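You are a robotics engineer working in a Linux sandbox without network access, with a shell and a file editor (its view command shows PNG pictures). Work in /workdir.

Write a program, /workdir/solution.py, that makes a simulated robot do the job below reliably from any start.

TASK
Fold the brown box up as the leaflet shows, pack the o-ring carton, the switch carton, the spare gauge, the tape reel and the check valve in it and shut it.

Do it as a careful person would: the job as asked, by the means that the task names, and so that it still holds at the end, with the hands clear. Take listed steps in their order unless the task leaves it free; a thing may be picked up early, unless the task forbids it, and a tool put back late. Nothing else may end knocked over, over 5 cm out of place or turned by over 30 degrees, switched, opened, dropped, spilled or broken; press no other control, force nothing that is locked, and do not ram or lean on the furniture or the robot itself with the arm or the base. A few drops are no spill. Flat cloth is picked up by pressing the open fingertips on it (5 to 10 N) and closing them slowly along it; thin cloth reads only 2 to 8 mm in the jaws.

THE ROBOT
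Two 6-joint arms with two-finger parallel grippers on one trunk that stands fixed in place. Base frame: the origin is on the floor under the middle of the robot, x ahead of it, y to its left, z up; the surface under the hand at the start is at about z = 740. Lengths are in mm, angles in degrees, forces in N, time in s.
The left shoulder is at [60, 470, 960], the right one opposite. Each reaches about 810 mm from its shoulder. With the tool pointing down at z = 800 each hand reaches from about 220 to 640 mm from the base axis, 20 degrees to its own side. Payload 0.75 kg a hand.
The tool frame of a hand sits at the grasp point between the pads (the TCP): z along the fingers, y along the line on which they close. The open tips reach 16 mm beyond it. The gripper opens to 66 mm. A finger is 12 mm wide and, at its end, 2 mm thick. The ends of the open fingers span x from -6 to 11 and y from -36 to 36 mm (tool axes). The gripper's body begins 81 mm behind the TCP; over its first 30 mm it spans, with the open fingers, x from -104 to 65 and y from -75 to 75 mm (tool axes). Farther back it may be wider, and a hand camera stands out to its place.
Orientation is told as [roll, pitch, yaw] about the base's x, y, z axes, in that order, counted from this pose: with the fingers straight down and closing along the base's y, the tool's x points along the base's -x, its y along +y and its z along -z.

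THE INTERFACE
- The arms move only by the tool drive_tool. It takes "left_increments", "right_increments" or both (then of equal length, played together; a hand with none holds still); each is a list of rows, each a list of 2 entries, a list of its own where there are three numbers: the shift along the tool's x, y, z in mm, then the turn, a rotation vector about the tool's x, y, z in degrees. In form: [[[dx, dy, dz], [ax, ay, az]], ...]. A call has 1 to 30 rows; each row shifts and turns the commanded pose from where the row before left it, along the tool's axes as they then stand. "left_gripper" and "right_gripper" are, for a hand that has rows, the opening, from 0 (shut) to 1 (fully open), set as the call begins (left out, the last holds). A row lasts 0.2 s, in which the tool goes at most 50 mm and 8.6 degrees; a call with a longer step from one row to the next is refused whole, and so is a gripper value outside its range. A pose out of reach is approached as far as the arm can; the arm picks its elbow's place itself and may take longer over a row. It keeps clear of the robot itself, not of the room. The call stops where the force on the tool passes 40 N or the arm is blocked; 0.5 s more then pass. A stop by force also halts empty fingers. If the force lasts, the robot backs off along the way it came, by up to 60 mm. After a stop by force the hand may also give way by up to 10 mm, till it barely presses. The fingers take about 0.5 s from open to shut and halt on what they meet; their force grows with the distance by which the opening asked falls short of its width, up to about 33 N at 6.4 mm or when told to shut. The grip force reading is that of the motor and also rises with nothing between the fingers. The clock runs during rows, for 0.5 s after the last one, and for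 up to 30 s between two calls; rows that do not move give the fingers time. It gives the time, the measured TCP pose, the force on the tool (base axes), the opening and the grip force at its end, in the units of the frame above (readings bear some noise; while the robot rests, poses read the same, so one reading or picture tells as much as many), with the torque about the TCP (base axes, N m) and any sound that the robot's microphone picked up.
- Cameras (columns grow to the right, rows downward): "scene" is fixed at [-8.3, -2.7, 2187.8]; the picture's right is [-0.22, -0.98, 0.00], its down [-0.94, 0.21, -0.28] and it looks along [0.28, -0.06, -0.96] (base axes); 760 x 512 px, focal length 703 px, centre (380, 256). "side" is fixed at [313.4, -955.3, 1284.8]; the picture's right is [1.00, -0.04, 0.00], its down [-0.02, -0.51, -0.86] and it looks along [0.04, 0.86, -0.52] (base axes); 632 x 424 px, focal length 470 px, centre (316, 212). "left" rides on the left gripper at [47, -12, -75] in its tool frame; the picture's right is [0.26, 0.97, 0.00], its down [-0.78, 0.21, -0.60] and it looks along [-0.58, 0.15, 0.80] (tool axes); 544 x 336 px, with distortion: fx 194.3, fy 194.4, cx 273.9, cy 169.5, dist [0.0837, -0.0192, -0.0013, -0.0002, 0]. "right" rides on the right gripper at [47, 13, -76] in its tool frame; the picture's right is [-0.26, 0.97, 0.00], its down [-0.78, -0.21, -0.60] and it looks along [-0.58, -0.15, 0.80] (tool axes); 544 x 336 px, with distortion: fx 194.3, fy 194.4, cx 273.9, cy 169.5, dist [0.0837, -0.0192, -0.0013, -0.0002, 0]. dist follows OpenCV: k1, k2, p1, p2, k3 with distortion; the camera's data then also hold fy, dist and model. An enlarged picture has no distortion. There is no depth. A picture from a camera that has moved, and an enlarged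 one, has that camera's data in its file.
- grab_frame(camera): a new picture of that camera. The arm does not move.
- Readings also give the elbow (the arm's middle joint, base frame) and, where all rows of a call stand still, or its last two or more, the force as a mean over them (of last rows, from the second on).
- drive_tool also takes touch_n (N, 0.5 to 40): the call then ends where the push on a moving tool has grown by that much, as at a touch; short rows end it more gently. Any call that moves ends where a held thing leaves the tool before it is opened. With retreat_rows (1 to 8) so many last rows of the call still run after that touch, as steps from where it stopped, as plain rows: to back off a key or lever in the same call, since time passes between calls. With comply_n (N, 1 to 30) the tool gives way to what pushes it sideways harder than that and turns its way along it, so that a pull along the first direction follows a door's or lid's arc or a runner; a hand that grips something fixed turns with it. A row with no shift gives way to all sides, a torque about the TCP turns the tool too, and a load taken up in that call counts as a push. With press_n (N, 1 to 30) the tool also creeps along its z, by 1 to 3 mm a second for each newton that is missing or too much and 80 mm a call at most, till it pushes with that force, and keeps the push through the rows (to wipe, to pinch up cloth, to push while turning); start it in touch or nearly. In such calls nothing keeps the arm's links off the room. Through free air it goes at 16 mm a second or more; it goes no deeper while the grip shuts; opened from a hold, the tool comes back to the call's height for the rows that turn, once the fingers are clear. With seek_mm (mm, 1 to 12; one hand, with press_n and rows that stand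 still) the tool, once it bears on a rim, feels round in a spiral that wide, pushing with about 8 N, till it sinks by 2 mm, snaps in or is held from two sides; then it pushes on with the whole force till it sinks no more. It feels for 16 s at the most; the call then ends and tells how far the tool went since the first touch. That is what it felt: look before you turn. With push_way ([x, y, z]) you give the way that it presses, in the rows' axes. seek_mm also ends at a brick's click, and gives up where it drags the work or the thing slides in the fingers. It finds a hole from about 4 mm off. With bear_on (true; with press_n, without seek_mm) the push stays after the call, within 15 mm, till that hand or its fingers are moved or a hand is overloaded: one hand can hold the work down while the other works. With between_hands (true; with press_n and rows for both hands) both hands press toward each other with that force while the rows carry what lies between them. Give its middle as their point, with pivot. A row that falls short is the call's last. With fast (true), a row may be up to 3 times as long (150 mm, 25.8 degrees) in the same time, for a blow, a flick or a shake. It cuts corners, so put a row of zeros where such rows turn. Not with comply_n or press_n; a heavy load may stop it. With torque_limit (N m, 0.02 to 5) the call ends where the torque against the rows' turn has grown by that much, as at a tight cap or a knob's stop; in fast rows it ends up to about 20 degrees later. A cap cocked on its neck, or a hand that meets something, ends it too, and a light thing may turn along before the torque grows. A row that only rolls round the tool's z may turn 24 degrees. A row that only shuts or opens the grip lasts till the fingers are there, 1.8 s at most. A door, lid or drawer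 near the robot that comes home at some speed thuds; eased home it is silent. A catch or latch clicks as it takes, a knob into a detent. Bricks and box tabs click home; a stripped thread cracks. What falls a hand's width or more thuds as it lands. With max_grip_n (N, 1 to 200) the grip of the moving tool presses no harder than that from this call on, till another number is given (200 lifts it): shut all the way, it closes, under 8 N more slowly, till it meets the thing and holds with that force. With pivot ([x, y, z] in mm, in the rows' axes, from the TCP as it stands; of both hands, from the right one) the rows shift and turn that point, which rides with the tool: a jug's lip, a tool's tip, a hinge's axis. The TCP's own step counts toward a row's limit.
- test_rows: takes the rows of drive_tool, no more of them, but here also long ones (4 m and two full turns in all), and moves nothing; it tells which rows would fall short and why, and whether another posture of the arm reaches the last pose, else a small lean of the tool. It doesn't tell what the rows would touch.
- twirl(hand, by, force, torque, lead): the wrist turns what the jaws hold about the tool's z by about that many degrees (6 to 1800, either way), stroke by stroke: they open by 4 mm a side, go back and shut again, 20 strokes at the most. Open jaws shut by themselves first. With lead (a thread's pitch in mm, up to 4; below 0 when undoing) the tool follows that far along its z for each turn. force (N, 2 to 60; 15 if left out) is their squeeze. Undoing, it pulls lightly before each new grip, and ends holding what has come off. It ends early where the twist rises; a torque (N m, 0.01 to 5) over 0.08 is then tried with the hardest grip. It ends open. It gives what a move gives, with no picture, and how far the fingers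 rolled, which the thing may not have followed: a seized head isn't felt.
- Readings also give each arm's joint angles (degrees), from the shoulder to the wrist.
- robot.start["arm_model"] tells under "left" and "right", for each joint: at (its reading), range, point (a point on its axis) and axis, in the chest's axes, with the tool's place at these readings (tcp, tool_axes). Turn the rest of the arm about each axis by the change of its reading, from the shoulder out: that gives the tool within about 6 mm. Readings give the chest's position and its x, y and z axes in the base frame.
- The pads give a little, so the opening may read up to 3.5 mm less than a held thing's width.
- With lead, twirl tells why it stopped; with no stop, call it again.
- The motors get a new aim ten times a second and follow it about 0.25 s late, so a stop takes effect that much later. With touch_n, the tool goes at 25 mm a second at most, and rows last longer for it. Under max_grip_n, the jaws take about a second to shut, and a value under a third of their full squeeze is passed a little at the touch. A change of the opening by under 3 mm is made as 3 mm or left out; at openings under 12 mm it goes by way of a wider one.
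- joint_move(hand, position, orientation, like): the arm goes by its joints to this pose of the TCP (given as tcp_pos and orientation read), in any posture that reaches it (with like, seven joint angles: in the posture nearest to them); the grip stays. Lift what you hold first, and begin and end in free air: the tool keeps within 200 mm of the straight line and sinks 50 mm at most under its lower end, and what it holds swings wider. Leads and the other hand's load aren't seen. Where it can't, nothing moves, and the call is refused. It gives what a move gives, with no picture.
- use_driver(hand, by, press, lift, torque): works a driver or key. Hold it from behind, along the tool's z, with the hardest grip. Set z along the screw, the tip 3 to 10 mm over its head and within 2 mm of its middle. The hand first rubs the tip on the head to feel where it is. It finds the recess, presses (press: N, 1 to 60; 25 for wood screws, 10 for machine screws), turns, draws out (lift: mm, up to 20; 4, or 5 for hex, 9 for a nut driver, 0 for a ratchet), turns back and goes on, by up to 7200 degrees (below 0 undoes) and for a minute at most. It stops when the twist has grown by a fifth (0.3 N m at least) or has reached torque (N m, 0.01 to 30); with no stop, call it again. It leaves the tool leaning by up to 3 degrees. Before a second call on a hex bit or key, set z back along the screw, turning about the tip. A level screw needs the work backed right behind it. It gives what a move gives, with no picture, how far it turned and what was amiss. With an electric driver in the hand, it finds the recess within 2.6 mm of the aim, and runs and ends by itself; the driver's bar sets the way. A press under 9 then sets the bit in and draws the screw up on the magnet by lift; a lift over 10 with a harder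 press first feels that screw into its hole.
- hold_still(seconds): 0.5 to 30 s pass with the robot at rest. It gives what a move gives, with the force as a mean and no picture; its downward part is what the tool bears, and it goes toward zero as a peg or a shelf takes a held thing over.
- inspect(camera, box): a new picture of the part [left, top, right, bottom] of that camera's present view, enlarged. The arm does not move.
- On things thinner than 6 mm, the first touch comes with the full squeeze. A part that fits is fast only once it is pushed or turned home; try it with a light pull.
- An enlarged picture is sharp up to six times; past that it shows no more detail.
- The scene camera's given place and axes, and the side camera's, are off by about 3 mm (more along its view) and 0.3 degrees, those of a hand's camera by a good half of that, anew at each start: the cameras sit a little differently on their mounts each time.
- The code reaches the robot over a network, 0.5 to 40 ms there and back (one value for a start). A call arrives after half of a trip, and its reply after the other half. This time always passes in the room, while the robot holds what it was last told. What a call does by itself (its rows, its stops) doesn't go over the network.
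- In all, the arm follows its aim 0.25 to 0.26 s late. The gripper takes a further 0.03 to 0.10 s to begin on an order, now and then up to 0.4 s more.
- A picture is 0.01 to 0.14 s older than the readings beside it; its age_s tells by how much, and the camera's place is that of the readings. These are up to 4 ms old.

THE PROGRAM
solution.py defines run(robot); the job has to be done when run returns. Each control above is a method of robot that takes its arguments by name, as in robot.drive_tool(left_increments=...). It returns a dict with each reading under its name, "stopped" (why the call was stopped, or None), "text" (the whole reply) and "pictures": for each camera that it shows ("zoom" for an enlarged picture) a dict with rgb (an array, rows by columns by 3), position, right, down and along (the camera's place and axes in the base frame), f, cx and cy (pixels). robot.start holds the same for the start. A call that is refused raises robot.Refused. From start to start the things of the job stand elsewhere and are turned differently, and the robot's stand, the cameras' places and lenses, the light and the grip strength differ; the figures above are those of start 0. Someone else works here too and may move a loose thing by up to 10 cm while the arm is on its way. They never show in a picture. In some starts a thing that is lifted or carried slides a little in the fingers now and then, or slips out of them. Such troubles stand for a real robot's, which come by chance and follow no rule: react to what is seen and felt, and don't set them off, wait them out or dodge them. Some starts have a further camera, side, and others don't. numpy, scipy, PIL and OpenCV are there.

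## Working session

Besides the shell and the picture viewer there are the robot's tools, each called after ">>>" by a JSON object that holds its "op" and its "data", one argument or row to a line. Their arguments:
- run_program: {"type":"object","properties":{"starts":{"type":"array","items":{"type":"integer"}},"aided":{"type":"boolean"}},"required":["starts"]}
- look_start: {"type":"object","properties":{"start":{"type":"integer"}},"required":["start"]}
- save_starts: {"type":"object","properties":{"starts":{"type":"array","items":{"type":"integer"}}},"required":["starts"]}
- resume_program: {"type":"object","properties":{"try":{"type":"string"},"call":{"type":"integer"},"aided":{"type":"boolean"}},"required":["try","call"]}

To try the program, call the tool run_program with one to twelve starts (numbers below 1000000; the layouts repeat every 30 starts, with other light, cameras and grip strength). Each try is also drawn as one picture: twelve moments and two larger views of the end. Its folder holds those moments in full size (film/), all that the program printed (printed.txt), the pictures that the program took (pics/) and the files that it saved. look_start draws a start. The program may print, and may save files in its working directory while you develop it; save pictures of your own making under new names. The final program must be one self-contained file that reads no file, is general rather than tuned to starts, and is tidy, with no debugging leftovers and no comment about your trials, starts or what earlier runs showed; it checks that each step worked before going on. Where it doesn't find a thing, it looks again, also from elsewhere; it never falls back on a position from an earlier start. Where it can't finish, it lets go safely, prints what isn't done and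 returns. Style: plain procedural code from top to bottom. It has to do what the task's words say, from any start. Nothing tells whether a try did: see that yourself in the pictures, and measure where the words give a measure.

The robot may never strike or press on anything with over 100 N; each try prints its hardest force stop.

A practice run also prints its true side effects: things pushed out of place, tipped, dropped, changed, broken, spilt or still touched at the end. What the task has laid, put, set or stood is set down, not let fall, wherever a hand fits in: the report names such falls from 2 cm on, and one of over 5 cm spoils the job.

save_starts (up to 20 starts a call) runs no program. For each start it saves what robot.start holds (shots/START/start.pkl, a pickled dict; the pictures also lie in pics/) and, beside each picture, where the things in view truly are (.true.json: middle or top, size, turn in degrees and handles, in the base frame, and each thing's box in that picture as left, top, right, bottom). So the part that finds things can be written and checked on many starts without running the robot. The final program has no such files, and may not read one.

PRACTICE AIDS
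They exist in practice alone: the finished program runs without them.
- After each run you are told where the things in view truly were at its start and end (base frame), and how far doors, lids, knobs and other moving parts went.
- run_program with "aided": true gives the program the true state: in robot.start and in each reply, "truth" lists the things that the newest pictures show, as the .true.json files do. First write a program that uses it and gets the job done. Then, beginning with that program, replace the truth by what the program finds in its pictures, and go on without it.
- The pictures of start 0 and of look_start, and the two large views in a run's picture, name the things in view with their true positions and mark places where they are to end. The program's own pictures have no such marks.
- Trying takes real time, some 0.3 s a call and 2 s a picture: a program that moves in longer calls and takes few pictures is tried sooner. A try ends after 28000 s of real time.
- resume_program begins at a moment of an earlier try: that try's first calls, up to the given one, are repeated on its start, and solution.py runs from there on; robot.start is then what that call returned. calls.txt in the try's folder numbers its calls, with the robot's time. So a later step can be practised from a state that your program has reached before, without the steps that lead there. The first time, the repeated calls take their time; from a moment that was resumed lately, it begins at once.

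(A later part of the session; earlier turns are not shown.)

```bash
cd /workdir; ls; cat core.py
```

```text
box.py
boxpose.json
calres.pkl
core.py
dev.py
geo_fit.py
idfit.py
lib.py
mont.py
ops.py
pics
runs
see.py
shots
solution.py
start0
t1.py
t2.py
t3.py
t4.py
t5.py
tools.py
v
from types import SimpleNamespace

import cv2
import numpy as np
from scipy.optimize import least_squares
from scipy.spatial.transform import Rotation

HANDS = ("left", "right")
SHOULDER = {"left": np.array([60.0, 470.0, 960.0]), "right": np.array([60.0, -470.0, 960.0])}
SENSE = {"left": -1.0, "right": 1.0}
DOWN = np.diag([-1.0, 1.0, -1.0])
TIP = np.array([2.5, 0.0, 16.0])
UP = np.array([0.0, 0.0, 1.0])
STIFFNESS = np.array([43.0, 265.0, 227.0, 10.4, 37.0, 10.4])
TABLE = 740.0

S = SimpleNamespace()


class Trouble(Exception):
    """A step that cannot be finished."""


def unit(v):
    v = np.asarray(v, float)
    return v / np.linalg.norm(v)


def turn(axis, degrees):
    return cv2.Rodrigues(np.asarray(axis, float) * np.radians(degrees))[0]


def rot_y(a):
    c, s = np.cos(a), np.sin(a)
    return np.array([[c, 0, s], [0, 1, 0], [-s, 0, c]])


def rot_z(a):
    c, s = np.cos(a), np.sin(a)
    return np.array([[c, -s, 0], [s, c, 0], [0, 0, 1]])


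def rotvec(R):
    return Rotation.from_matrix(R).as_rotvec()


def wrap(degrees):
    return (degrees + 180.0) % 360.0 - 180.0


def frame(z, y):
    """Tool axes with the fingers along z, closing as nearly as may be along y."""
    z = unit(z)
    y = np.asarray(y, float)
    y = unit(y - (y @ z) * z)
    return np.column_stack([np.cross(y, z), y, z])


def lean(azimuth, tilt, roll=0.0):
    """Tool axes with the fingers leaning from straight down toward an azimuth."""
    a, t, r = np.radians([azimuth, tilt, roll])
    return rot_z(a) @ rot_y(-t) @ DOWN @ rot_z(r)


def forward(hand, q):
    """Fingertip pose, and the elbow's and wrist's places, at these joint angles."""
    a = np.radians(q)
    waist = rot_z(SENSE[hand] * a[0])
    fore = waist @ rot_y(a[1] + a[2])
    R = fore @ rot_z(SENSE[hand] * a[3]) @ rot_y(a[4]) @ rot_z(SENSE[hand] * a[5])
    elbow = SHOULDER[hand] + waist @ rot_y(a[1]) @ [59.5, 0.0, 300.0]
    wrist = elbow + 300.0 * fore[:, 2]
    return wrist + 200.0 * R[:, 2] + R @ TIP, R, elbow, wrist


def inverse(hand, p, R):
    """Joint angles for a fingertip pose, elbow up; also the shoulder-to-wrist span."""
    w = p - R @ TIP - 200.0 * R[:, 2] - SHOULDER[hand]
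    azimuth, span = np.arctan2(w[1], w[0]), np.linalg.norm(w)
    upper, kink = np.hypot(300.0, 59.5), np.arctan2(59.5, 300.0)
    bend = np.arccos(np.clip((span**2 - upper**2 - 300.0**2) / (600.0 * upper), -1, 1))
    lift = np.arctan2(np.hypot(w[0], w[1]), w[2]) - kink
    lift -= np.arctan2(300.0 * np.sin(bend), upper + 300.0 * np.cos(bend))
    M = (rot_z(azimuth) @ rot_y(lift + bend + kink)).T @ R
    s = SENSE[hand]
    q = [s * azimuth, lift, bend + kink, s * np.arctan2(M[1, 2], M[0, 2]),
         np.arccos(np.clip(M[2, 2], -1, 1)), s * np.arctan2(M[2, 1], -M[2, 0])]
    return np.degrees(q), span


def sag_and_play(q):
    """How far each joint rests from its aim under gravity, and its friction's dead band."""
    a = np.radians(q)
    fore = np.sin(a[1] + a[2])
    hand = fore * np.cos(a[4]) + np.cos(a[1] + a[2]) * np.sin(a[4]) * np.cos(a[3])
    lift = 0.87 * np.sin(a[1]) + 0.95 * fore + 0.15 * hand - 0.12
    sag = np.array([0, lift, 0.37 * fore + 0.16 * hand + 0.25, 0, 0, 0])
    return sag, np.array([0.24, 0.25 + 0.38 * lift, 0.4, 0.09, 0.06, 0.28])


def give(hand, q, force):
    """The joints' deflection (degrees) at which the fingertip pushes with this force."""
    p = forward(hand, q)[0]
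    levers = np.array([forward(hand, q + 0.01 * e)[0] - p for e in np.eye(6)])
    return np.degrees(levers @ force / np.radians(0.01) / 1000.0 / STIFFNESS)


def read_joints(hand):
    R = Rotation.from_euler("xyz", S.reply[hand + "_orientation"], degrees=True).as_matrix() @ DOWN
    return inverse(hand, np.array(S.reply[hand + "_tcp_pos"]) + R @ TIP, R)[0]


def true_pose(hand, q):
    return forward(hand, q + S.offset[hand])[:2]


def joints_for(hand, p, R):
    return inverse(hand, p, R)[0] - S.offset[hand]


def where(hand):
    """Where the fingertips are now."""
    return true_pose(hand, read_joints(hand))


def take_over(hand, command):
    """Start steering a hand whose commanded joint angles are known."""
    q = read_joints(hand)
    S.arm[hand] = SimpleNamespace(command=forward(hand, command)[:2], wish=q, way=np.zeros(6),
                                  trim=np.zeros(6), goal=(*true_pose(hand, q), np.zeros(3)))


def begin(robot):
    S.robot, S.reply, S.arm = robot, robot.start, {}
    S.offset = {hand: np.zeros(6) for hand in HANDS}
    for hand in HANDS:
        p, R = forward(hand, read_joints(hand))[:2]
        S.reply = robot.joint_move(hand=hand, position=(p - R @ TIP + 15 * UP).tolist(),
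                                   orientation=Rotation.from_matrix(R @ DOWN).as_euler("xyz", degrees=True).tolist())
        take_over(hand, inverse(hand, p + 15 * UP, R)[0])


def line(start, end, pace):
    """Steps (place, axes, push), one for each row, on the straight way between two steps."""
    spin = rotvec(end[1] @ start[1].T)
    n = int(np.ceil(max(1, np.linalg.norm(end[0] - start[0]) / pace,
                        np.linalg.norm(end[2] - start[2]) / 2.5,
                        np.degrees(np.linalg.norm(spin)) / min(6.0, 0.6 * pace + 1.0))))
    return [(start[0] + (end[0] - start[0]) * k / n, cv2.Rodrigues(spin * k / n)[0] @ start[1],
             start[2] + (end[2] - start[2]) * k / n) for k in range(1, n + 1)]


def route(hand, points, pace=25.0):
    """Steps from the hand's goal through points: (place, axes, push); None keeps what was."""
    steps = [S.arm[hand].goal]
    for point in points:
        point = (point + (None, None))[:3] if isinstance(point, tuple) else (point, None, None)
        end = tuple(old if new is None else np.asarray(new, float) for old, new in zip(steps[-1], point))
        steps += line(steps[-1], end, pace)
    return steps[1:]


def row_for(hand, step):
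    """The row that brings the hand to its next step, allowing for sag and friction."""
    arm = S.arm[hand]
    q = joints_for(hand, step[0], step[1])
    wish = q + give(hand, q, step[2]) if step[2].any() else q
    arm.way = np.clip(arm.way + (wish - arm.wish) / 0.05, -1, 1)
    sag, play = sag_and_play(q)
    p, R = forward(hand, wish - sag + play * arm.way + arm.trim)[:2]
    p0, R0 = arm.command
    arm.command, arm.wish, arm.goal = (p, R), wish, step
    return [(R0.T @ (p - R @ TIP - p0 + R0 @ TIP)).tolist(), np.degrees(rotvec(R0.T @ R)).tolist()]


def drive(paths, grips=None, wait=2, **options):
    """Play steps for one hand or both; grips are openings in mm."""
    count = max(len(path) for path in paths.values()) + wait
    for hand in paths:
        paths[hand] = paths[hand] or [S.arm[hand].goal]
    rows = {hand: [row_for(hand, step) for step in path] + [[[0, 0, 0], [0, 0, 0]]] * (count - len(path))
            for hand, path in paths.items()}
    for k in range(0, count, 30):
        call = {hand + "_increments": rows[hand][k:k + 30] for hand in rows}
        call.update({hand + "_gripper": opening / 66.0 for hand, opening in (grips or {}).items()})
        S.reply = S.robot.drive_tool(**call, **options)
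        heard(S.reply)
        if S.reply["stopped"] or "out of reach" in S.reply["text"]:
            raise Trouble(S.reply["text"][-300:])


def heard(reply):
    pass


def move(hand, *points, pace=25.0, grip=None, wait=2, **options):
    drive({hand: route(hand, points, pace)}, None if grip is None else {hand: grip}, wait, **options)


def swing(hand, pose, pace=5.0):
    """Poses on the way that the joints take to a pose."""
    a, b = joints_for(hand, *S.arm[hand].goal[:2]), joints_for(hand, *pose)
    n = int(np.ceil(max(1, np.max(np.abs(b - a) / np.array([0.6, 0.6, 0.8, 1, 0.8, 1])) / pace)))
    poses = [true_pose(hand, a + (b - a) * k / n) for k in range(1, n)] + [pose]
    return route(hand, poses, 36.0)


def settle(hand, within=0.8, tries=2):
    """In free air, take up what the hand still lacks of its goal."""
    arm = S.arm[hand]
    for _ in range(tries):
        if np.linalg.norm(where(hand)[0] - arm.goal[0]) < within:
            return
        q = read_joints(hand)
        arm.trim += arm.wish - q
        arm.wish = q
        drive({hand: [arm.goal]})
```

```bash
cd /workdir; cat box.py; cat see.py; cat dev.py; cat solution.py; cat tools.py
```

```text
# The blank in its own axes (y toward the lid): parent, a point on the crease, way outward, outline.
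def mirrored(outline):
    return [(-x, y) for x, y in outline][::-1]


SIDE = [(101.5, -83.2), (154.4, -83.2), (154.4, 83.2), (101.5, 83.2)]
EAR = [(104.8, 83.3), (152.6, 83.3), (152.6, 122.6), (142.6, 143.1), (104.8, 143.1)]
FRONT_EAR = [(x, -y) for x, y in EAR][::-1]
WING = [(97, 146), (105, 147.4), (114.9, 153.7), (124, 164), (133, 178), (141.7, 195.4), (141.3, 278.5), (97, 295.8)]
PANELS = {
    "base": (None, (0, 0), (0, 1), [(-101.5, -86.5), (101.5, -86.5), (101.5, 86.5), (-101.5, 86.5)]),
    "side+": ("base", (101.5, 0), (1, 0), SIDE),
    "side-": ("base", (-101.5, 0), (-1, 0), mirrored(SIDE)),
    "front ear+": ("side+", (0, -83.25), (0, -1), FRONT_EAR),
    "front ear-": ("side-", (0, -83.25), (0, -1), mirrored(FRONT_EAR)),
    "back ear+": ("side+", (0, 83.25), (0, 1), EAR),
    "back ear-": ("side-", (0, 83.25), (0, 1), mirrored(EAR)),
    "front": ("base", (0, -86.5), (0, -1), [(-103, -139.5), (103, -139.5), (103, -86.5), (-103, -86.5)]),
    "rim": ("front", (0, -139.5), (0, -1), [(-99, -146.3), (99, -146.3), (99, -139.5), (-99, -139.5)]),
    "inner": ("rim", (0, -146.3), (0, -1), [(-96, -197.5), (96, -197.5), (99, -146.3), (-99, -146.3)]),
    "back": ("base", (0, 86.5), (0, 1), [(-101.2, 86.5), (101.2, 86.5), (101.2, 139.6), (-101.2, 139.6)]),
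    "lid": ("back", (0, 139.6), (0, 1), [(-97.3, 139.6), (97.3, 139.6), (97.3, 302.5), (-97.3, 302.5)]),
    "wing+": ("lid", (97, 0), (1, 0), WING),
    "wing-": ("lid", (-97, 0), (-1, 0), mirrored(WING)),
    "flap": ("lid", (0, 302.5), (0, 1), [(-92, 302.5), (92, 302.5), (80, 347), (-80, 347)]),
}
POSE = ["x", "y", "yaw"]


def within(name, points, margin=0.0):
    """Which of these points, in the blank's axes, lie on a panel."""
    a = np.array(PANELS[name][3], float)
    along = np.roll(a, -1, 0) - a
    out = np.column_stack([along[:, 1], -along[:, 0]]) / np.linalg.norm(along, axis=1)[:, None]
    return (points[:, :2] @ out.T - (a * out).sum(1) <= margin).all(1)


def cut_edges(name):
    """Points every few mm along the cut edges of a panel, each with its outward direction."""
    corners, rows = np.array(PANELS[name][3], float), []
    for a, b in zip(corners, np.roll(corners, -1, 0)):
        n, along = max(1, int(np.linalg.norm(b - a) / 4)), unit(b - a)
        rows += [[*(a + (b - a) * (k + 0.5) / n), 0, along[1], -along[0], 0] for k in range(n)]
    rows = np.array(rows)
    keep = ~np.any([within(other, rows[:, :3] + rows[:, 3:]) for other in PANELS], 0)
    if name == "inner":
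        rows[(rows[:, 1] < -197) & (abs(abs(rows[:, 0]) - 55.5) < 16), 1] -= 3.0
    return rows[keep]


EDGES = {name: cut_edges(name) for name in PANELS}


def flat_box(x, y, yaw):
    return {**dict.fromkeys(list(PANELS)[1:], 0.0), "x": x, "y": y, "yaw": yaw}


def placed(box):
    """Rotation and shift that take each panel from the blank's axes to where it is."""
    poses = {"base": (rot_z(np.radians(box["yaw"])), np.array([box["x"], box["y"], TABLE + 1.5]))}
    for name, (parent, point, (dx, dy), _) in list(PANELS.items())[1:]:
        R, t = poses[parent]
        bent, point = R @ turn((dy, -dx, 0), box[name]), np.array([*point, 0.0])
        poses[name] = (bent, t + R @ point - bent @ point)
    return poses


def hand_hulls(p, R, opening):
    """Corner points of the convex parts of a hand."""
    def block(*rings):
        return p + np.array([(x, y, z) for xs, ys, z in rings for x in xs for y in ys], float) @ R.T
    w = opening / 2
    fingers = [block(((-6, 6), (s * w, s * (w + 2)), 0), ((-21, 25), (s * (w + 3), s * (w + 24)), -55),
                     ((-25, 30), (s * (w + 4), s * (w + 24)), -88)) for s in (1, -1)]
    return fingers + [block(((-15, 35), (-75, 75), -88), ((-15, 35), (-75, 75), -117)),
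                      block(((-104, 40), (-27, 27), -117), ((-104, 40), (-27, 27), -160)),
                      block(((45, 65), (-25, 25), -83), ((20, 65), (-25, 25), -117)),
                      block(((-35, 35), (-35, 35), -117), ((-35, 35), (-35, 35), -216))]


def other(hand):
    return HANDS[hand == "left"]


def arm_hulls(hand, pose=None, width=None):
    """Corner points of the convex parts of a hand and its arm, where they are or would be."""
    p, R = pose or where(hand)
    _, _, elbow, wrist = forward(hand, inverse(hand, p, R)[0])
    cube = 32 * np.array([(x, y, z) for x in (-1, 1) for y in (-1, 1) for z in (-1, 1)])
    links = [np.vstack([a + cube, b + cube]) for a, b in ((wrist, elbow), (elbow, SHOULDER[hand]))]
    return hand_hulls(p, R, opening(hand) if width is None else width) + links


def box_point(x, y, z=0.0):
    """A place given in the box's axes, z from the table."""
    return rot_z(np.radians(S.box["yaw"])) @ [x, y, z] + [S.box["x"], S.box["y"], TABLE]


def camera_of(picture):
    return np.column_stack([picture[k] for k in ("right", "down", "along")]), np.array(picture["position"], float)


def project(picture, camera, points):
    """Pixel places of points."""
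    local = (points - camera[1]) @ camera[0]
    x, y = local[:, :2].T / np.maximum(local[:, 2], 1.0)
    k1, k2, p1, p2 = picture.get("dist", np.zeros(5))[:4]
    r2 = np.minimum(x * x + y * y, 3.2)
    radial = 1 + k1 * r2 + k2 * r2 * r2
    x, y = x * radial + 2 * p1 * x * y + p2 * (r2 + 2 * x * x), y * radial + p1 * (r2 + 2 * y * y) + 2 * p2 * x * y
    return np.column_stack([picture["cx"] + picture["f"] * x, picture["cy"] + picture.get("fy", picture["f"]) * y])


def cardness(rgb):
    """High on the card's faces, near zero on the table and on cut edges."""
    red, green, blue = cv2.split(cv2.GaussianBlur(rgb.astype(np.float32), (0, 0), 0.6))
    table, card = (blue > 1.15 * red) & (blue > 40), (red > 1.35 * blue) & (red > 50) & (green > 0.65 * red)
    level = red - (np.median(red[table] / blue[table]) if table.sum() > 200 else 0.6) * blue
    return level / (np.median(level[card]) if card.sum() > 200 else 100.0)


def first_hit(poses, eye, points, skip=None):
    """At what fraction of the way from the eye to each point a panel is met (inf for none)."""
    best = np.full(len(points), np.inf)
    for name, (R, t) in poses.items():
        if name != skip:
            origin, rays = (eye - t) @ R, (points - eye) @ R
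            for face in (1.5, -1.5):
                k = (face - origin[2]) / np.where(abs(rays[:, 2]) < 1e-6, 1e-6, rays[:, 2])
                best = np.where((k > 0) & within(name, origin + k[:, None] * rays), np.minimum(best, k), best)
    return best


def edge_near(image, pixels, normal, reach):
    """Where the image falls most steeply along each normal, and whether that is a clear edge."""
    width = max(1.0, reach / 4)
    steps, n = np.arange(-reach - width, reach + width + 0.1, 0.5), int(2 * width)
    grid = (pixels[:, None] + steps[:, None] * normal[:, None]).astype(np.float32)
    total = cv2.remap(image, grid, None, cv2.INTER_LINEAR, borderValue=np.nan)
    blind = np.cumsum(np.isnan(total), 1)
    total = np.cumsum(np.clip(np.nan_to_num(total), -0.2, 1.3), 1)
    step = (2 * total[:, n:-n] - total[:, :-2 * n] - total[:, 2 * n:]) / n
    step[blind[:, 2 * n:] > blind[:, :-2 * n]] = 0
    offsets = steps[n:-n] + 0.25
    k = np.clip(np.argmax(step * (1 - 0.3 * (offsets / reach) ** 2), 1), 1, len(offsets) - 2)
    before, peak, after = (step[np.arange(len(k)), k + d] for d in (-1, 0, 1))
    shift = offsets[k] + 0.25 * (before - after) / np.minimum(before - 2 * peak + after, -1e-6)
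    good = (peak > 0.2) & (peak >= np.maximum(before, after)) & (np.minimum(before, after) > 0)
    return pixels + shift[:, None] * normal, good


def normals(picture, camera, points, along):
    """Pixel places of points on edges, and the unit normals of the edges there."""
    pixels = project(picture, camera, points)
    tangent = project(picture, camera, points + along) - pixels
    return pixels, tangent[:, ::-1] * [1, -1] / (np.linalg.norm(tangent, axis=1)[:, None] + 1e-9)


def find_edges(view, camera, poses, reach):
    """Look for the box's cut edges near where they should be: (panel, points, pixels, normals)."""
    found, eye, width = [], camera[1], max(1.0, reach / 4)
    for name, (R, t) in list(poses.items())[1:]:
        facing = np.sign((eye - t) @ R[:, 2])
        local = EDGES[name][:, :3] + 1.5 * facing * UP
        points, out = local @ R.T + t, EDGES[name][:, 3:] @ R.T
        pixels, normal = normals(view.picture, camera, points, np.cross(R[:, 2], out))
        scale = ((project(view.picture, camera, points + out) - pixels) * normal).sum(1)
        normal, scale = normal * np.sign(scale)[:, None], abs(scale) + 1e-6
        cut = ((project(view.picture, camera, points - 3 * facing * R[:, 2]) - pixels) * normal).sum(1)
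        clear = np.isinf(first_hit(poses, eye, points + out * (2 * width / scale)[:, None], name))
        good = (clear | (cut > 1.5 * width)) & (first_hit(poses, eye, points, name) > 0.99)
        good &= (25 * scale > 2 * width) & ((points - eye) @ camera[0][:, 2] > 20)
        if good.any():
            pixels, seen = edge_near(view.card, pixels[good], normal[good], reach)
            found.append((name, local[good][seen], pixels[seen], normal[good][seen]))
    return found


def fit(views, model, spread, reaches):
    """Adjust numbers, each of a known spread about zero, till the box's edges lie on those in the views.

    The model gives, for these numbers, the box and each view's camera. Also returned: the numbers'
    remaining spread, and for each panel how many edge points agree.
    """
    def misses(numbers, edges):
        box, cameras = model(numbers)
        poses = placed(box)
        return np.concatenate([np.zeros(0)] + [
            ((project(view.picture, camera, local @ poses[name][0].T + poses[name][1]) - pixels) * normal).sum(1)
            for view, camera, found in zip(views, cameras, edges) for name, local, pixels, normal in found])
    numbers, spread = np.zeros(len(spread)), np.array(spread, float)
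    for reach in reaches:
        box, cameras = model(numbers)
        edges = [find_edges(view, camera, placed(box), reach) for view, camera in zip(views, cameras)]
        miss = misses(numbers, edges)
        slopes = np.array([misses(numbers + 0.01 * e * spread, edges) - miss for e in np.eye(len(spread))]).T / 0.01
        change, noise = np.zeros(len(spread)), max(0.6, reach / 6)
        for soft in (6, 4, 3, 2, 1.5, 1, 1):
            weight = 0.3 / noise**2 / (1 + ((miss + slopes @ change) / (soft * noise)) ** 2) ** 2
            normal = slopes.T @ (slopes * weight[:, None]) + np.eye(len(spread))
            change = np.linalg.solve(normal, -slopes.T @ (miss * weight) - numbers / spread)
        numbers += change * spread
    names = np.array([name for found in edges for name, local, _, _ in found for _ in local])
    agree = abs(miss + slopes @ change) < 1.0
    return numbers, spread * np.sqrt(np.diag(np.linalg.inv(normal))), {n: int(agree[names == n].sum()) for n in PANELS}


def view_of(picture, camera, hulls):
    """A picture made ready for fitting, blind where the robot's parts stand before the lens."""
    card = cardness(picture["rgb"])
    blind = np.zeros(card.shape, np.uint8)
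    for corners in hulls:
        k = np.linspace(0, 1, 6)[:, None, None, None]
        points = (k * corners[:, None] + (1 - k) * corners[None]).reshape(-1, 3)
        points = points[(points - camera[1]) @ camera[0][:, 2] > 15]
        if len(points) > 2:
            pixels = np.clip(project(picture, camera, points), -3000, 4000)
            cv2.fillConvexPoly(blind, cv2.convexHull(pixels.astype(np.int32)), 1)
    dark = picture["rgb"].max(2) < 0.55 * np.percentile(picture["rgb"].max(2), 75)
    card[cv2.dilate(cv2.dilate(blind, np.ones((11, 11))) & dark, np.ones((5, 5))) > 0] = np.nan
    return SimpleNamespace(picture=picture, camera=camera, card=card)


def shifted(camera, numbers):
    """A camera turned about its own place (degrees, base axes) and shifted."""
    return turn(numbers[:3], 1) @ camera[0], camera[1] + numbers[3:6]


def opening(hand):
    return S.reply[hand + "_gripper_width"]


def note_mounts(start):
    """Each hand camera's pose in its tool's axes."""
    S.mount, S.slip = {}, {hand: np.zeros(3) for hand in HANDS}
    for hand in HANDS:
        (p, R), (axes, eye) = forward(hand, read_joints(hand))[:2], camera_of(start["pictures"][hand])
        S.mount[hand] = (R.T @ axes, R.T @ (eye - p))


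def hand_view(hand):
    """A view from a hand's camera, with the joint angles at which it was taken."""
    reply = S.robot.grab_frame(camera=hand)
    heard(reply)
    picture = reply["pictures"][hand]
    axes, eye = camera_of(picture)
    R = Rotation.from_matrix(axes @ S.mount[hand][0].T).as_matrix()
    p = eye - R @ S.mount[hand][1]
    q = inverse(hand, p, R)[0]
    hulls = hand_hulls(*true_pose(hand, q), opening(hand))[:2] + arm_hulls(other(hand))
    view = view_of(picture, hand_camera(hand, q + S.offset[hand]), hulls)
    view.hand, view.q = hand, q
    return view


def hand_camera(hand, q):
    p, R = forward(hand, q)[:2]
    return R @ S.mount[hand][0], p + R @ (S.mount[hand][1] + S.slip[hand])


def scene_view(centre=None, half=0.0):
    """A view from the overhead camera: all of it, or enlarged about a place."""
    if centre is None:
        reply = S.robot.grab_frame(camera="scene")
        S.scene = picture = reply["pictures"]["scene"]
    else:
        corners = project(S.scene, shifted(camera_of(S.scene), S.scene_error),
                          centre + half * np.array([[1, 0, 0], [0, 1, 0], [-1, 0, 0], [0, -1, 0]]))
        middle, radius = corners.mean(0), np.linalg.norm(corners - corners.mean(0), axis=1).max()
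        limit = np.array(S.scene["rgb"].shape[1::-1])
        box = np.concatenate([np.clip(middle - radius, 0, limit - 20), np.clip(middle + radius, 20, limit)])
        reply = S.robot.inspect(camera="scene", box=box.astype(int).tolist())
        picture = reply["pictures"]["zoom"]
    heard(reply)
    view = view_of(picture, shifted(camera_of(picture), S.scene_error), arm_hulls("left") + arm_hulls("right"))
    view.hand = None
    return view


def from_above(view, image, z, step):
    """An image of a view laid out on a level plane; also the x and y of its rows and columns."""
    xs, ys = np.arange(100, 900, step), np.arange(-700, 700, step)
    grid = np.stack([*np.meshgrid(xs, ys, indexing="ij"), np.full((len(xs), len(ys)), z)], -1)
    pixels = project(view.picture, view.camera, grid.reshape(-1, 3)).reshape(len(xs), len(ys), 2)
    return cv2.remap(image, pixels.astype(np.float32), None, cv2.INTER_LINEAR), xs, ys


def search_box(view):
    """Find the box, folded as it is known to be, anywhere on the table."""
    red, green, blue = cv2.split(view.picture["rgb"].astype(np.float32))
    score = ((red > 1.25 * blue) & (view.card > 0.4)).astype(np.float32) - (blue > 1.1 * red)
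    score, xs, ys = from_above(view, score, TABLE, 4.0)
    score, best = np.pad(score, 100), (-np.inf,)
    for yaw in range(0, 360, 3):
        shape = np.zeros((201, 201), np.uint8)
        for name, (R, t) in placed({**S.box, "x": 0, "y": 0, "yaw": yaw}).items():
            corners = np.array(PANELS[name][3]) @ R[:2, :2].T + t[:2]
            cv2.fillConvexPoly(shape, np.round(corners[:, ::-1] / 4 + 100).astype(np.int32), 1)
        pattern = 2.0 * shape - cv2.dilate(shape, np.ones((9, 9)))
        _, value, _, (column, row) = cv2.minMaxLoc(cv2.matchTemplate(score, pattern.astype(np.float32), cv2.TM_CCORR))
        best = max(best, (value / abs(pattern).sum(), xs[row], ys[column], yaw))
    S.box.update(x=best[1], y=best[2], yaw=best[3])
    return best[0] > 0.5


def fit_box(views, spreads, reaches):
    """Fit the named measures of the box to views; the cameras may be a little off."""
    names, before = list(spreads), dict(S.box)

    def model(numbers):
        box = {**before, **{name: before[name] + change for name, change in zip(names, numbers)}}
        return box, [shifted(view.camera, slack) for view, slack in zip(views, numbers[len(names):].reshape(-1, 6))]
    slack = [[0.2, 0.2, 0.2, 0.8, 0.8, 0.8] if view.hand else [0.02, 0.02, 0.02, 0.5, 0.5, 0.5] for view in views]
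    numbers, doubt, agree = fit(views, model, [*spreads.values(), *np.ravel(slack)], reaches)
    S.box, cameras = model(numbers)
    seen(views, cameras)
    return dict(zip(names, doubt)), agree


def seen(views, cameras):
    pass


def finger_slip(hand, views):
    """How far a hand's camera sits off its stated place, from the outline of the open fingertips."""
    points, along = [], []
    for s in (1, -1):
        corners = np.array([(10.1, s * 45.2, -22), (6.5, s * 33, 0), (-4, s * 33, 0), (-11.8, s * 35.1, -22)])
        for a, b in zip(corners, corners[1:]):
            points += list(np.linspace(a, b, 12)[2:-2])
            along += [s * unit(a - b)] * 8
    points, picture, (axes, eye) = np.array(points), views[0].picture, S.mount[hand]
    bright = np.max([view.picture["rgb"].max(2) for view in views], 0).astype(np.float32)
    dark = np.clip(1.25 - 1.5 * bright / np.median(bright[:100]), 0, 1)
    slip = np.zeros(3)
    for reach in (14, 8, 4, 3):
        pixels, normal = normals(picture, (axes, eye + slip), points, np.array(along))
        pixels, good = edge_near(dark, pixels, normal, reach)
        slip = least_squares(lambda d: np.r_[((project(picture, (axes, eye + d), points) - pixels) * normal).sum(1)[good], d / 8],
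                             slip, loss="soft_l1", f_scale=0.5).x
    return slip


def park(hands=HANDS):
    """Take hands up and out to their own sides."""
    for hand in hands:
        rise(hand)
    drive({hand: swing(hand, (np.array([330.0, -SENSE[hand] * 560, 1020.0]), lean(SENSE[hand] * 10, 5))) for hand in hands})


def rise(hand, height=880.0):
    p = S.arm[hand].goal[0]
    if p[2] < height - 1:
        inward = unit([*(SHOULDER[hand] - p)[:2], 0])
        move(hand, (p, None, np.zeros(3)), p + (height - p[2]) * UP, wait=0)


def calibrate():
    """Find the blank, and learn from it how far the joints and cameras are off."""
    S.scene_error, S.box = np.zeros(6), flat_box(0, 0, 0)
    park()
    if not any(search_box(scene_view()) for _ in range(3)):
        raise Trouble("the blank is not to be seen")
    fit_box([scene_view()], {"x": 10, "y": 10, "yaw": 4}, (10, 6, 3, 2))
    overhead, views = scene_view(box_point(0, 70), 330), []
    for hand in HANDS:
        s = -SENSE[hand]
        for x, y, z, facing, azimuth, tilt in ((330, 280, 880, -50, 0, 0), (480, 210, 850, -115, -45, 15), (440, 60, 860, -90, -10, 25),
                                               (310, 70, 850, -15, -90, 20), (330, 150, 890, -45, 135, 15), (380, 200, 830, -75, -100, 25)):
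            R = lean(s * azimuth, tilt, s * (azimuth - facing))
            drive({hand: swing(hand, (np.array([x, s * y + 0.5 * S.box["y"], z]), R))}, {hand: 66}, wait=4)
            views.append(hand_view(hand))
        S.slip[hand] = finger_slip(hand, views[-6:])
        park([hand])

    def model(numbers):
        offset = dict(zip(HANDS, (numbers[3:9], numbers[9:15])))
        box = flat_box(*(numbers[:3] + [S.box[name] for name in POSE]))
        return box, [hand_camera(view.hand, view.q + offset[view.hand]) for view in views]
    numbers, _, agree = fit(views, model, [8, 8, 0.6] + [1, 1.5, 1.5, 3, 3, 3] * 2, (36, 30, 22, 14, 8, 5, 3, 3))
    S.box, cameras = model(numbers)
    seen(views, cameras)
    if sum(agree.values()) < 600:
        raise Trouble("the hand cameras do not show the blank")
    for hand, offset in zip(HANDS, (numbers[3:9], numbers[9:15])):
        S.offset[hand] = offset
        S.arm[hand].goal = (*true_pose(hand, S.arm[hand].wish), np.zeros(3))
    S.scene_error = fit([overhead], lambda numbers: (S.box, [shifted(overhead.camera, numbers)]),
                        [0.3, 0.3, 0.3, 3, 3, 6], (30, 20, 10, 5, 3))[0]
import pickle,json,time
np.set_printoptions(precision=1,suppress=True,linewidth=170)
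TR={}
def heard(r):
    for t in r.get('truth',[]): TR[t['name']]=t
    for l in r['text'].split('\n'):
        if not l.startswith(('time_s','left_','right_','chest','left joints allow','right joints allow','taken','stops so far')) and 'times;' not in l: print('  !!',l[:200])
SHORT={'right side':'side+','left side':'side-','right front ear':'front ear+','left front ear':'front ear-','right back ear':'back ear+','left back ear':'back ear-','front wall':'front','wall top':'rim','inner wall':'inner','back wall':'back','lid':'lid','lid flap':'flap','right lid wing':'wing+','left lid wing':'wing-'}
AB=lambda n:''.join(w[0] for w in n[:-1].split()).upper()+n[-1] if n[-1] in '+-' else n
def true_angles(): return {SHORT[n[10:]]:t['now'] for n,t in TR.items() if 'now' in t}
def angles(): return ' '.join('%s=%.0f'%(AB(n),a) for n,a in true_angles().items() if abs(a)>1)
def show(h,tag=''):
    p,R=where(h); b=TR.get('brown box',{}); g=S.arm[h].goal
    print(tag,h[0],'d',p-g[0],'rot',np.degrees(rotvec(R@g[1].T)),'F',np.array(S.reply.get(h+'_mean force',S.reply[h+'_contact_force'])),'w',S.reply[h+'_gripper_width'],S.reply[h+'_grasp_force'],'|',angles())
def proj(pic,P):
    D=np.asarray(P,float)-np.asarray(pic['position']); z=D@pic['along']
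    return pic['cx']+pic['f']*(D@pic['right'])/z,pic['cy']+pic['f']*(D@pic['down'])/z
CAMS={}
def zoom(cam,P,half):
    if cam not in CAMS: CAMS[cam]=S.robot.start['pictures'].get(cam) or S.robot.grab_frame(camera=cam)['pictures'][cam]
    pic=CAMS[cam]; P=np.array(P,float); u,v=proj(pic,P); w=pic['f']*half/np.linalg.norm(P-pic['position']); H,W=pic['rgb'].shape[:2]
    r=S.robot.inspect(camera=cam,box=[int(max(0,u-w)),int(max(0,v-w*.67)),int(min(W,u+w)),int(min(H,v+w*.67))]); heard(r)
    return r['pictures']['zoom']
NS=[0]
def snap(tag,half=170,hand=None):
    NS[0]+=1; im=np.ascontiguousarray(zoom('side',(S.arm[hand].goal[0]+box_point(0,0,30))/2 if hand else box_point(0,0,30),half)['rgb'][...,::-1]); im=cv2.resize(im,(600,400),interpolation=cv2.INTER_AREA)
    cv2.putText(im,tag,(4,18),0,.6,(0,0,255),2); cv2.imwrite('snap%02d.png'%NS[0],im)
    if hand: show(hand,tag)
    else: print(tag,angles())
def overlay(view,camera,box,reach=3,scale=None):
    scale=scale or (2 if view.picture['rgb'].shape[1]<600 else 1)
    im=view.picture['rgb'].copy(); im[np.isnan(view.card),2]+=40
    im=cv2.resize(im,None,fx=scale,fy=scale,interpolation=cv2.INTER_CUBIC); poses=placed(box)
    for name,(R,t) in poses.items():
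        P=np.c_[np.array(PANELS[name][3],float),np.zeros(len(PANELS[name][3]))]; P[:,2]=1.5*np.sign((camera[1]-t)@R[:,2])
        P=np.concatenate([np.linspace(a,b,14) for a,b in zip(P,np.roll(P,-1,0))])@R.T+t
        ok=((P-camera[1])@camera[0][:,2]>20)&(first_hit(poses,camera[1],P,name)>.97)
        px=(project(view.picture,camera,P)+.5)*scale-.5
        for a,b,o,o2 in zip(px,px[1:],ok,ok[1:]):
            if o and o2 and abs(a).max()<5000 and abs(b).max()<5000: cv2.line(im,tuple((a*16).astype(int)),tuple((b*16).astype(int)),(0,255,0),1,cv2.LINE_AA,4)
    for name,local,px,n in find_edges(view,camera,poses,reach):
        for p in px: cv2.circle(im,tuple(((p+.5)*scale-.5).round().astype(int)),1,(255,0,0),-1)
    return im
def sheet(ims,cols,name='v/a.png',width=None):
    if width: ims=[cv2.resize(i,(width,int(i.shape[0]*width/i.shape[1])),interpolation=cv2.INTER_AREA) for i in ims]
    h=max(i.shape[0] for i in ims); w=max(i.shape[1] for i in ims); out=np.zeros((h*-(-len(ims)//cols),w*cols,3),np.uint8)
    for k,i in enumerate(ims): out[k//cols*h:k//cols*h+i.shape[0],k%cols*w:k%cols*w+i.shape[1]]=i
    cv2.imwrite(name,out[...,::-1])
NV=[0]
def seen(views,cameras):
    NV[0]+=1; sheet([overlay(v,c,S.box) for v,c in zip(views,cameras)],min(3,len(views)),'look%02d.jpg'%NV[0],660)
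    b=TR.get('brown box'); ta=true_angles()
    if b: print('look%02d'%NV[0],'box',np.array([S.box[k] for k in POSE]),'err',np.array([S.box['x']-b['centre'][0],S.box['y']-b['centre'][1],wrap(S.box['yaw']-b['yaw'])]),' '.join('%s=%.0f(%.0f)'%(AB(n),S.box[n],ta.get(n,0)) for n in list(PANELS)[1:] if abs(S.box[n])>1.5 or abs(ta.get(n,0))>1.5))
class Counted:
    def __init__(s,robot,n=0): s.r,s.n,s.start,s.Refused=robot,n,robot.start,robot.Refused
    def __getattr__(s,k):
        def f(**a):
            r=getattr(s.r,k)(**a); s.n+=1; return r
        return f
def save(tag):
    d=dict(vars(S)); r=d.pop('robot'); pickle.dump((d,TR,CAMS,r.n),open(f'state_{tag}.pkl','wb')); print('== saved',tag,'at call',r.n)
def load(robot,run,tag):
    d,t,c,n=pickle.load(open(f'/workdir/runs/{run}/state_{tag}.pkl','rb')); vars(S).update(d); TR.update(t); CAMS.update(c); S.robot=Counted(robot,n)
for f in ('core','box','see','ops','dev'): exec(open(f'/workdir/{f}.py').read())
def run(robot):
    S.reply=robot.start; note_mounts(robot.start); heard(robot.start); zoom_=robot.start['pictures']['side']; CAMS['side']=zoom_
    begin(Counted(robot)); calibrate(); print(S.offset,S.slip,S.scene_error); save('cal')
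for f in ('core','box','see','ops','dev'): exec(open(f'/workdir/{f}.py').read())
import json,time
MOUNT={'left':(turn([-31.15,-23.97,72.4],1),np.array([44.8,-12.55,-91.6])),'right':(turn([-25.64,-33.35,100.78],1),np.array([44.6,12.25,-91.8]))}
def hand_from(h,pic):
    c=camera_of(pic); U,_,V=np.linalg.svd(c[0]@MOUNT[h][0].T); R=U@V; return c[1]-R@MOUNT[h][1],R
```

```bash
cd /workdir; ls runs/025_start11 runs/025_start11/pics | head -60; ls v | head -50; ls shots/11 shots/11/pics; cat shots/11/pics/000_scene.true.json | head -c 3000
```

```text
runs/025_start11:
calls.txt
film
film.png
look01.jpg
look02.jpg
pics
printed.txt
solution.py
state_cal.pkl

runs/025_start11/pics:
000_left.json
000_left.png
000_right.json
000_right.png
000_scene.json
000_scene.png
000_side.json
000_side.png
005_scene.json
005_scene.png
006_scene.json
006_scene.png
007_zoom.json
007_zoom.png
010_left.json
010_left.png
012_left.json
012_left.png
015_left.json
015_left.png
018_left.json
018_left.png
020_left.json
020_left.png
023_left.json
023_left.png
029_right.json
029_right.png
031_right.json
031_right.png
034_right.json
034_right.png
037_right.json
037_right.png
039_right.json
039_right.png
042_right.json
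042_right.png
a.png
a11.png
a8.png
b.png
rect_raw.png
shots/11:
pics
start.pkl

shots/11/pics:
000_left.json
000_left.png
000_left.true.json
000_right.json
000_right.png
000_right.true.json
000_scene.json
000_scene.png
000_scene.true.json
000_side.json
000_side.png
000_side.true.json
{"time_s": 0.0, "things": [{"name": "brown box", "centre": [451.0, 29.0, 741.0], "size": [203.0, 173.0, 3.0], "yaw": 180.0, "tilt": 0, "foot_top_z": [740.0, 743.0], "box": [353, 218, 467, 336]}, {"name": "o-ring carton", "centre": [356.0, 317.0, 750.0], "size": [60.0, 40.0, 20.0], "yaw": 5.0, "tilt": 0, "foot_top_z": [740.0, 760.0], "box": [518, 325, 552, 358]}, {"name": "brown box inside", "top": [451.0, 27.0, 743.0], "size": [176.0, 136.0], "yaw": 180.0}, {"name": "switch carton", "centre": [476.0, -413.0, 750.0], "size": [65.0, 30.0, 20.0], "yaw": 175.0, "tilt": 0, "foot_top_z": [740.0, 760.0], "box": [258, 130, 290, 159]}, {"name": "spare gauge", "centre": [365.0, -374.0, 751.0], "size": [42.0, 57.0, 22.0], "yaw": -156.0, "tilt": 0, "foot_top_z": [740.0, 762.0], "box": [308, 113, 333, 133]}, {"name": "tape reel", "centre": [500.0, 465.0, 748.0], "size": [52.0, 52.0, 17.0], "yaw": 98.0, "tilt": 0, "foot_top_z": [740.0, 757.0], "box": [523, 426, 550, 453]}, {"name": "check valve", "centre": [576.0, -376.0, 750.0], "size": [68.0, 24.0, 20.0], "yaw": -162.0, "tilt": 0, "foot_top_z": [740.0, 760.0], "box": [242, 170, 263, 198]}, {"name": "brown box right front ear", "centre": [324.0, 142.0, 741.0], "handles": [[328.0, 165.0, 741.0]], "moves": "turns", "axis": [1.0, 0.0, 0.0], "pivot": [323.0, 113.0, 741.0], "now": -0.0, "shut_open": [90.0, 0.0]}, {"name": "brown box right side", "centre": [323.0, 29.0, 741.0], "moves": "turns", "axis": [0.0, 1.0, 0.0], "pivot": [350.0, 29.0, 741.0], "now": 0.0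, "shut_open": [90.0, 0.0], "box": [420, 204, 487, 268]}, {"name": "brown box front wall", "centre": [452.0, 142.0, 741.0], "moves": "turns", "axis": [1.0, 0.0, 0.0], "pivot": [452.0, 115.0, 741.0], "now": -0.0, "shut_open": [90.0, 0.0], "box": [406, 285, 477, 354]}, {"name": "brown box right back ear", "centre": [323.0, -83.0, 741.0], "handles": [[327.0, -106.0, 741.0]], "moves": "turns", "axis": [-1.0, 0.0, 0.0], "pivot": [322.0, -54.0, 741.0], "now": 0.0, "shut_open": [90.0, 0.0], "box": [403, 189, 436, 218]}, {"name": "brown box right lid wing", "centre": [333.0, -195.0, 741.0], "handles": [[316.0, -208.0, 741.0]], "moves": "turns", "axis": [0.0, 1.0, 0.0], "pivot": [353.0, -192.0, 741.0], "now": 0.0, "shut_open": [90.0, 0.0], "box": [373, 161, 403, 201]}, {"name": "brown box wall top", "centre": [452.0, 172.0, 741.0], "moves": "turns", "axis": [1.0, 0.0, 0.0], "pivot": [452.0, 168.0, 741.0], "now": -0.0, "shut_open": [90.0, 0.0], "box": [423, 293, 489, 355]}, {"name": "brown box inner wall", "centre": [452.0, 201.0, 741.0], "handles": [[452.0, 219.0, 741.0]], "moves": "turns", "axis": [1.0, 0.0, 0.0], "pivot": [452.0, 175.0, 741.0], "now": -0.0, "shut_open": [90.0, 0.0], "box": [426, 294, 505, 371]}, {"name": "brown box back wall", "centre": [451.0, -85.0, 741.0], "moves": "turns", "axis": [-1.0, 0.0, 0.0], "pivot": [451.0, -58.0, 741.0], "now": -0.0, "shut_open": [90.0, 0.0], "box": [337, 201, 418, 278]}, {"name": "brown box lid", "centre": [450.0, -193
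```

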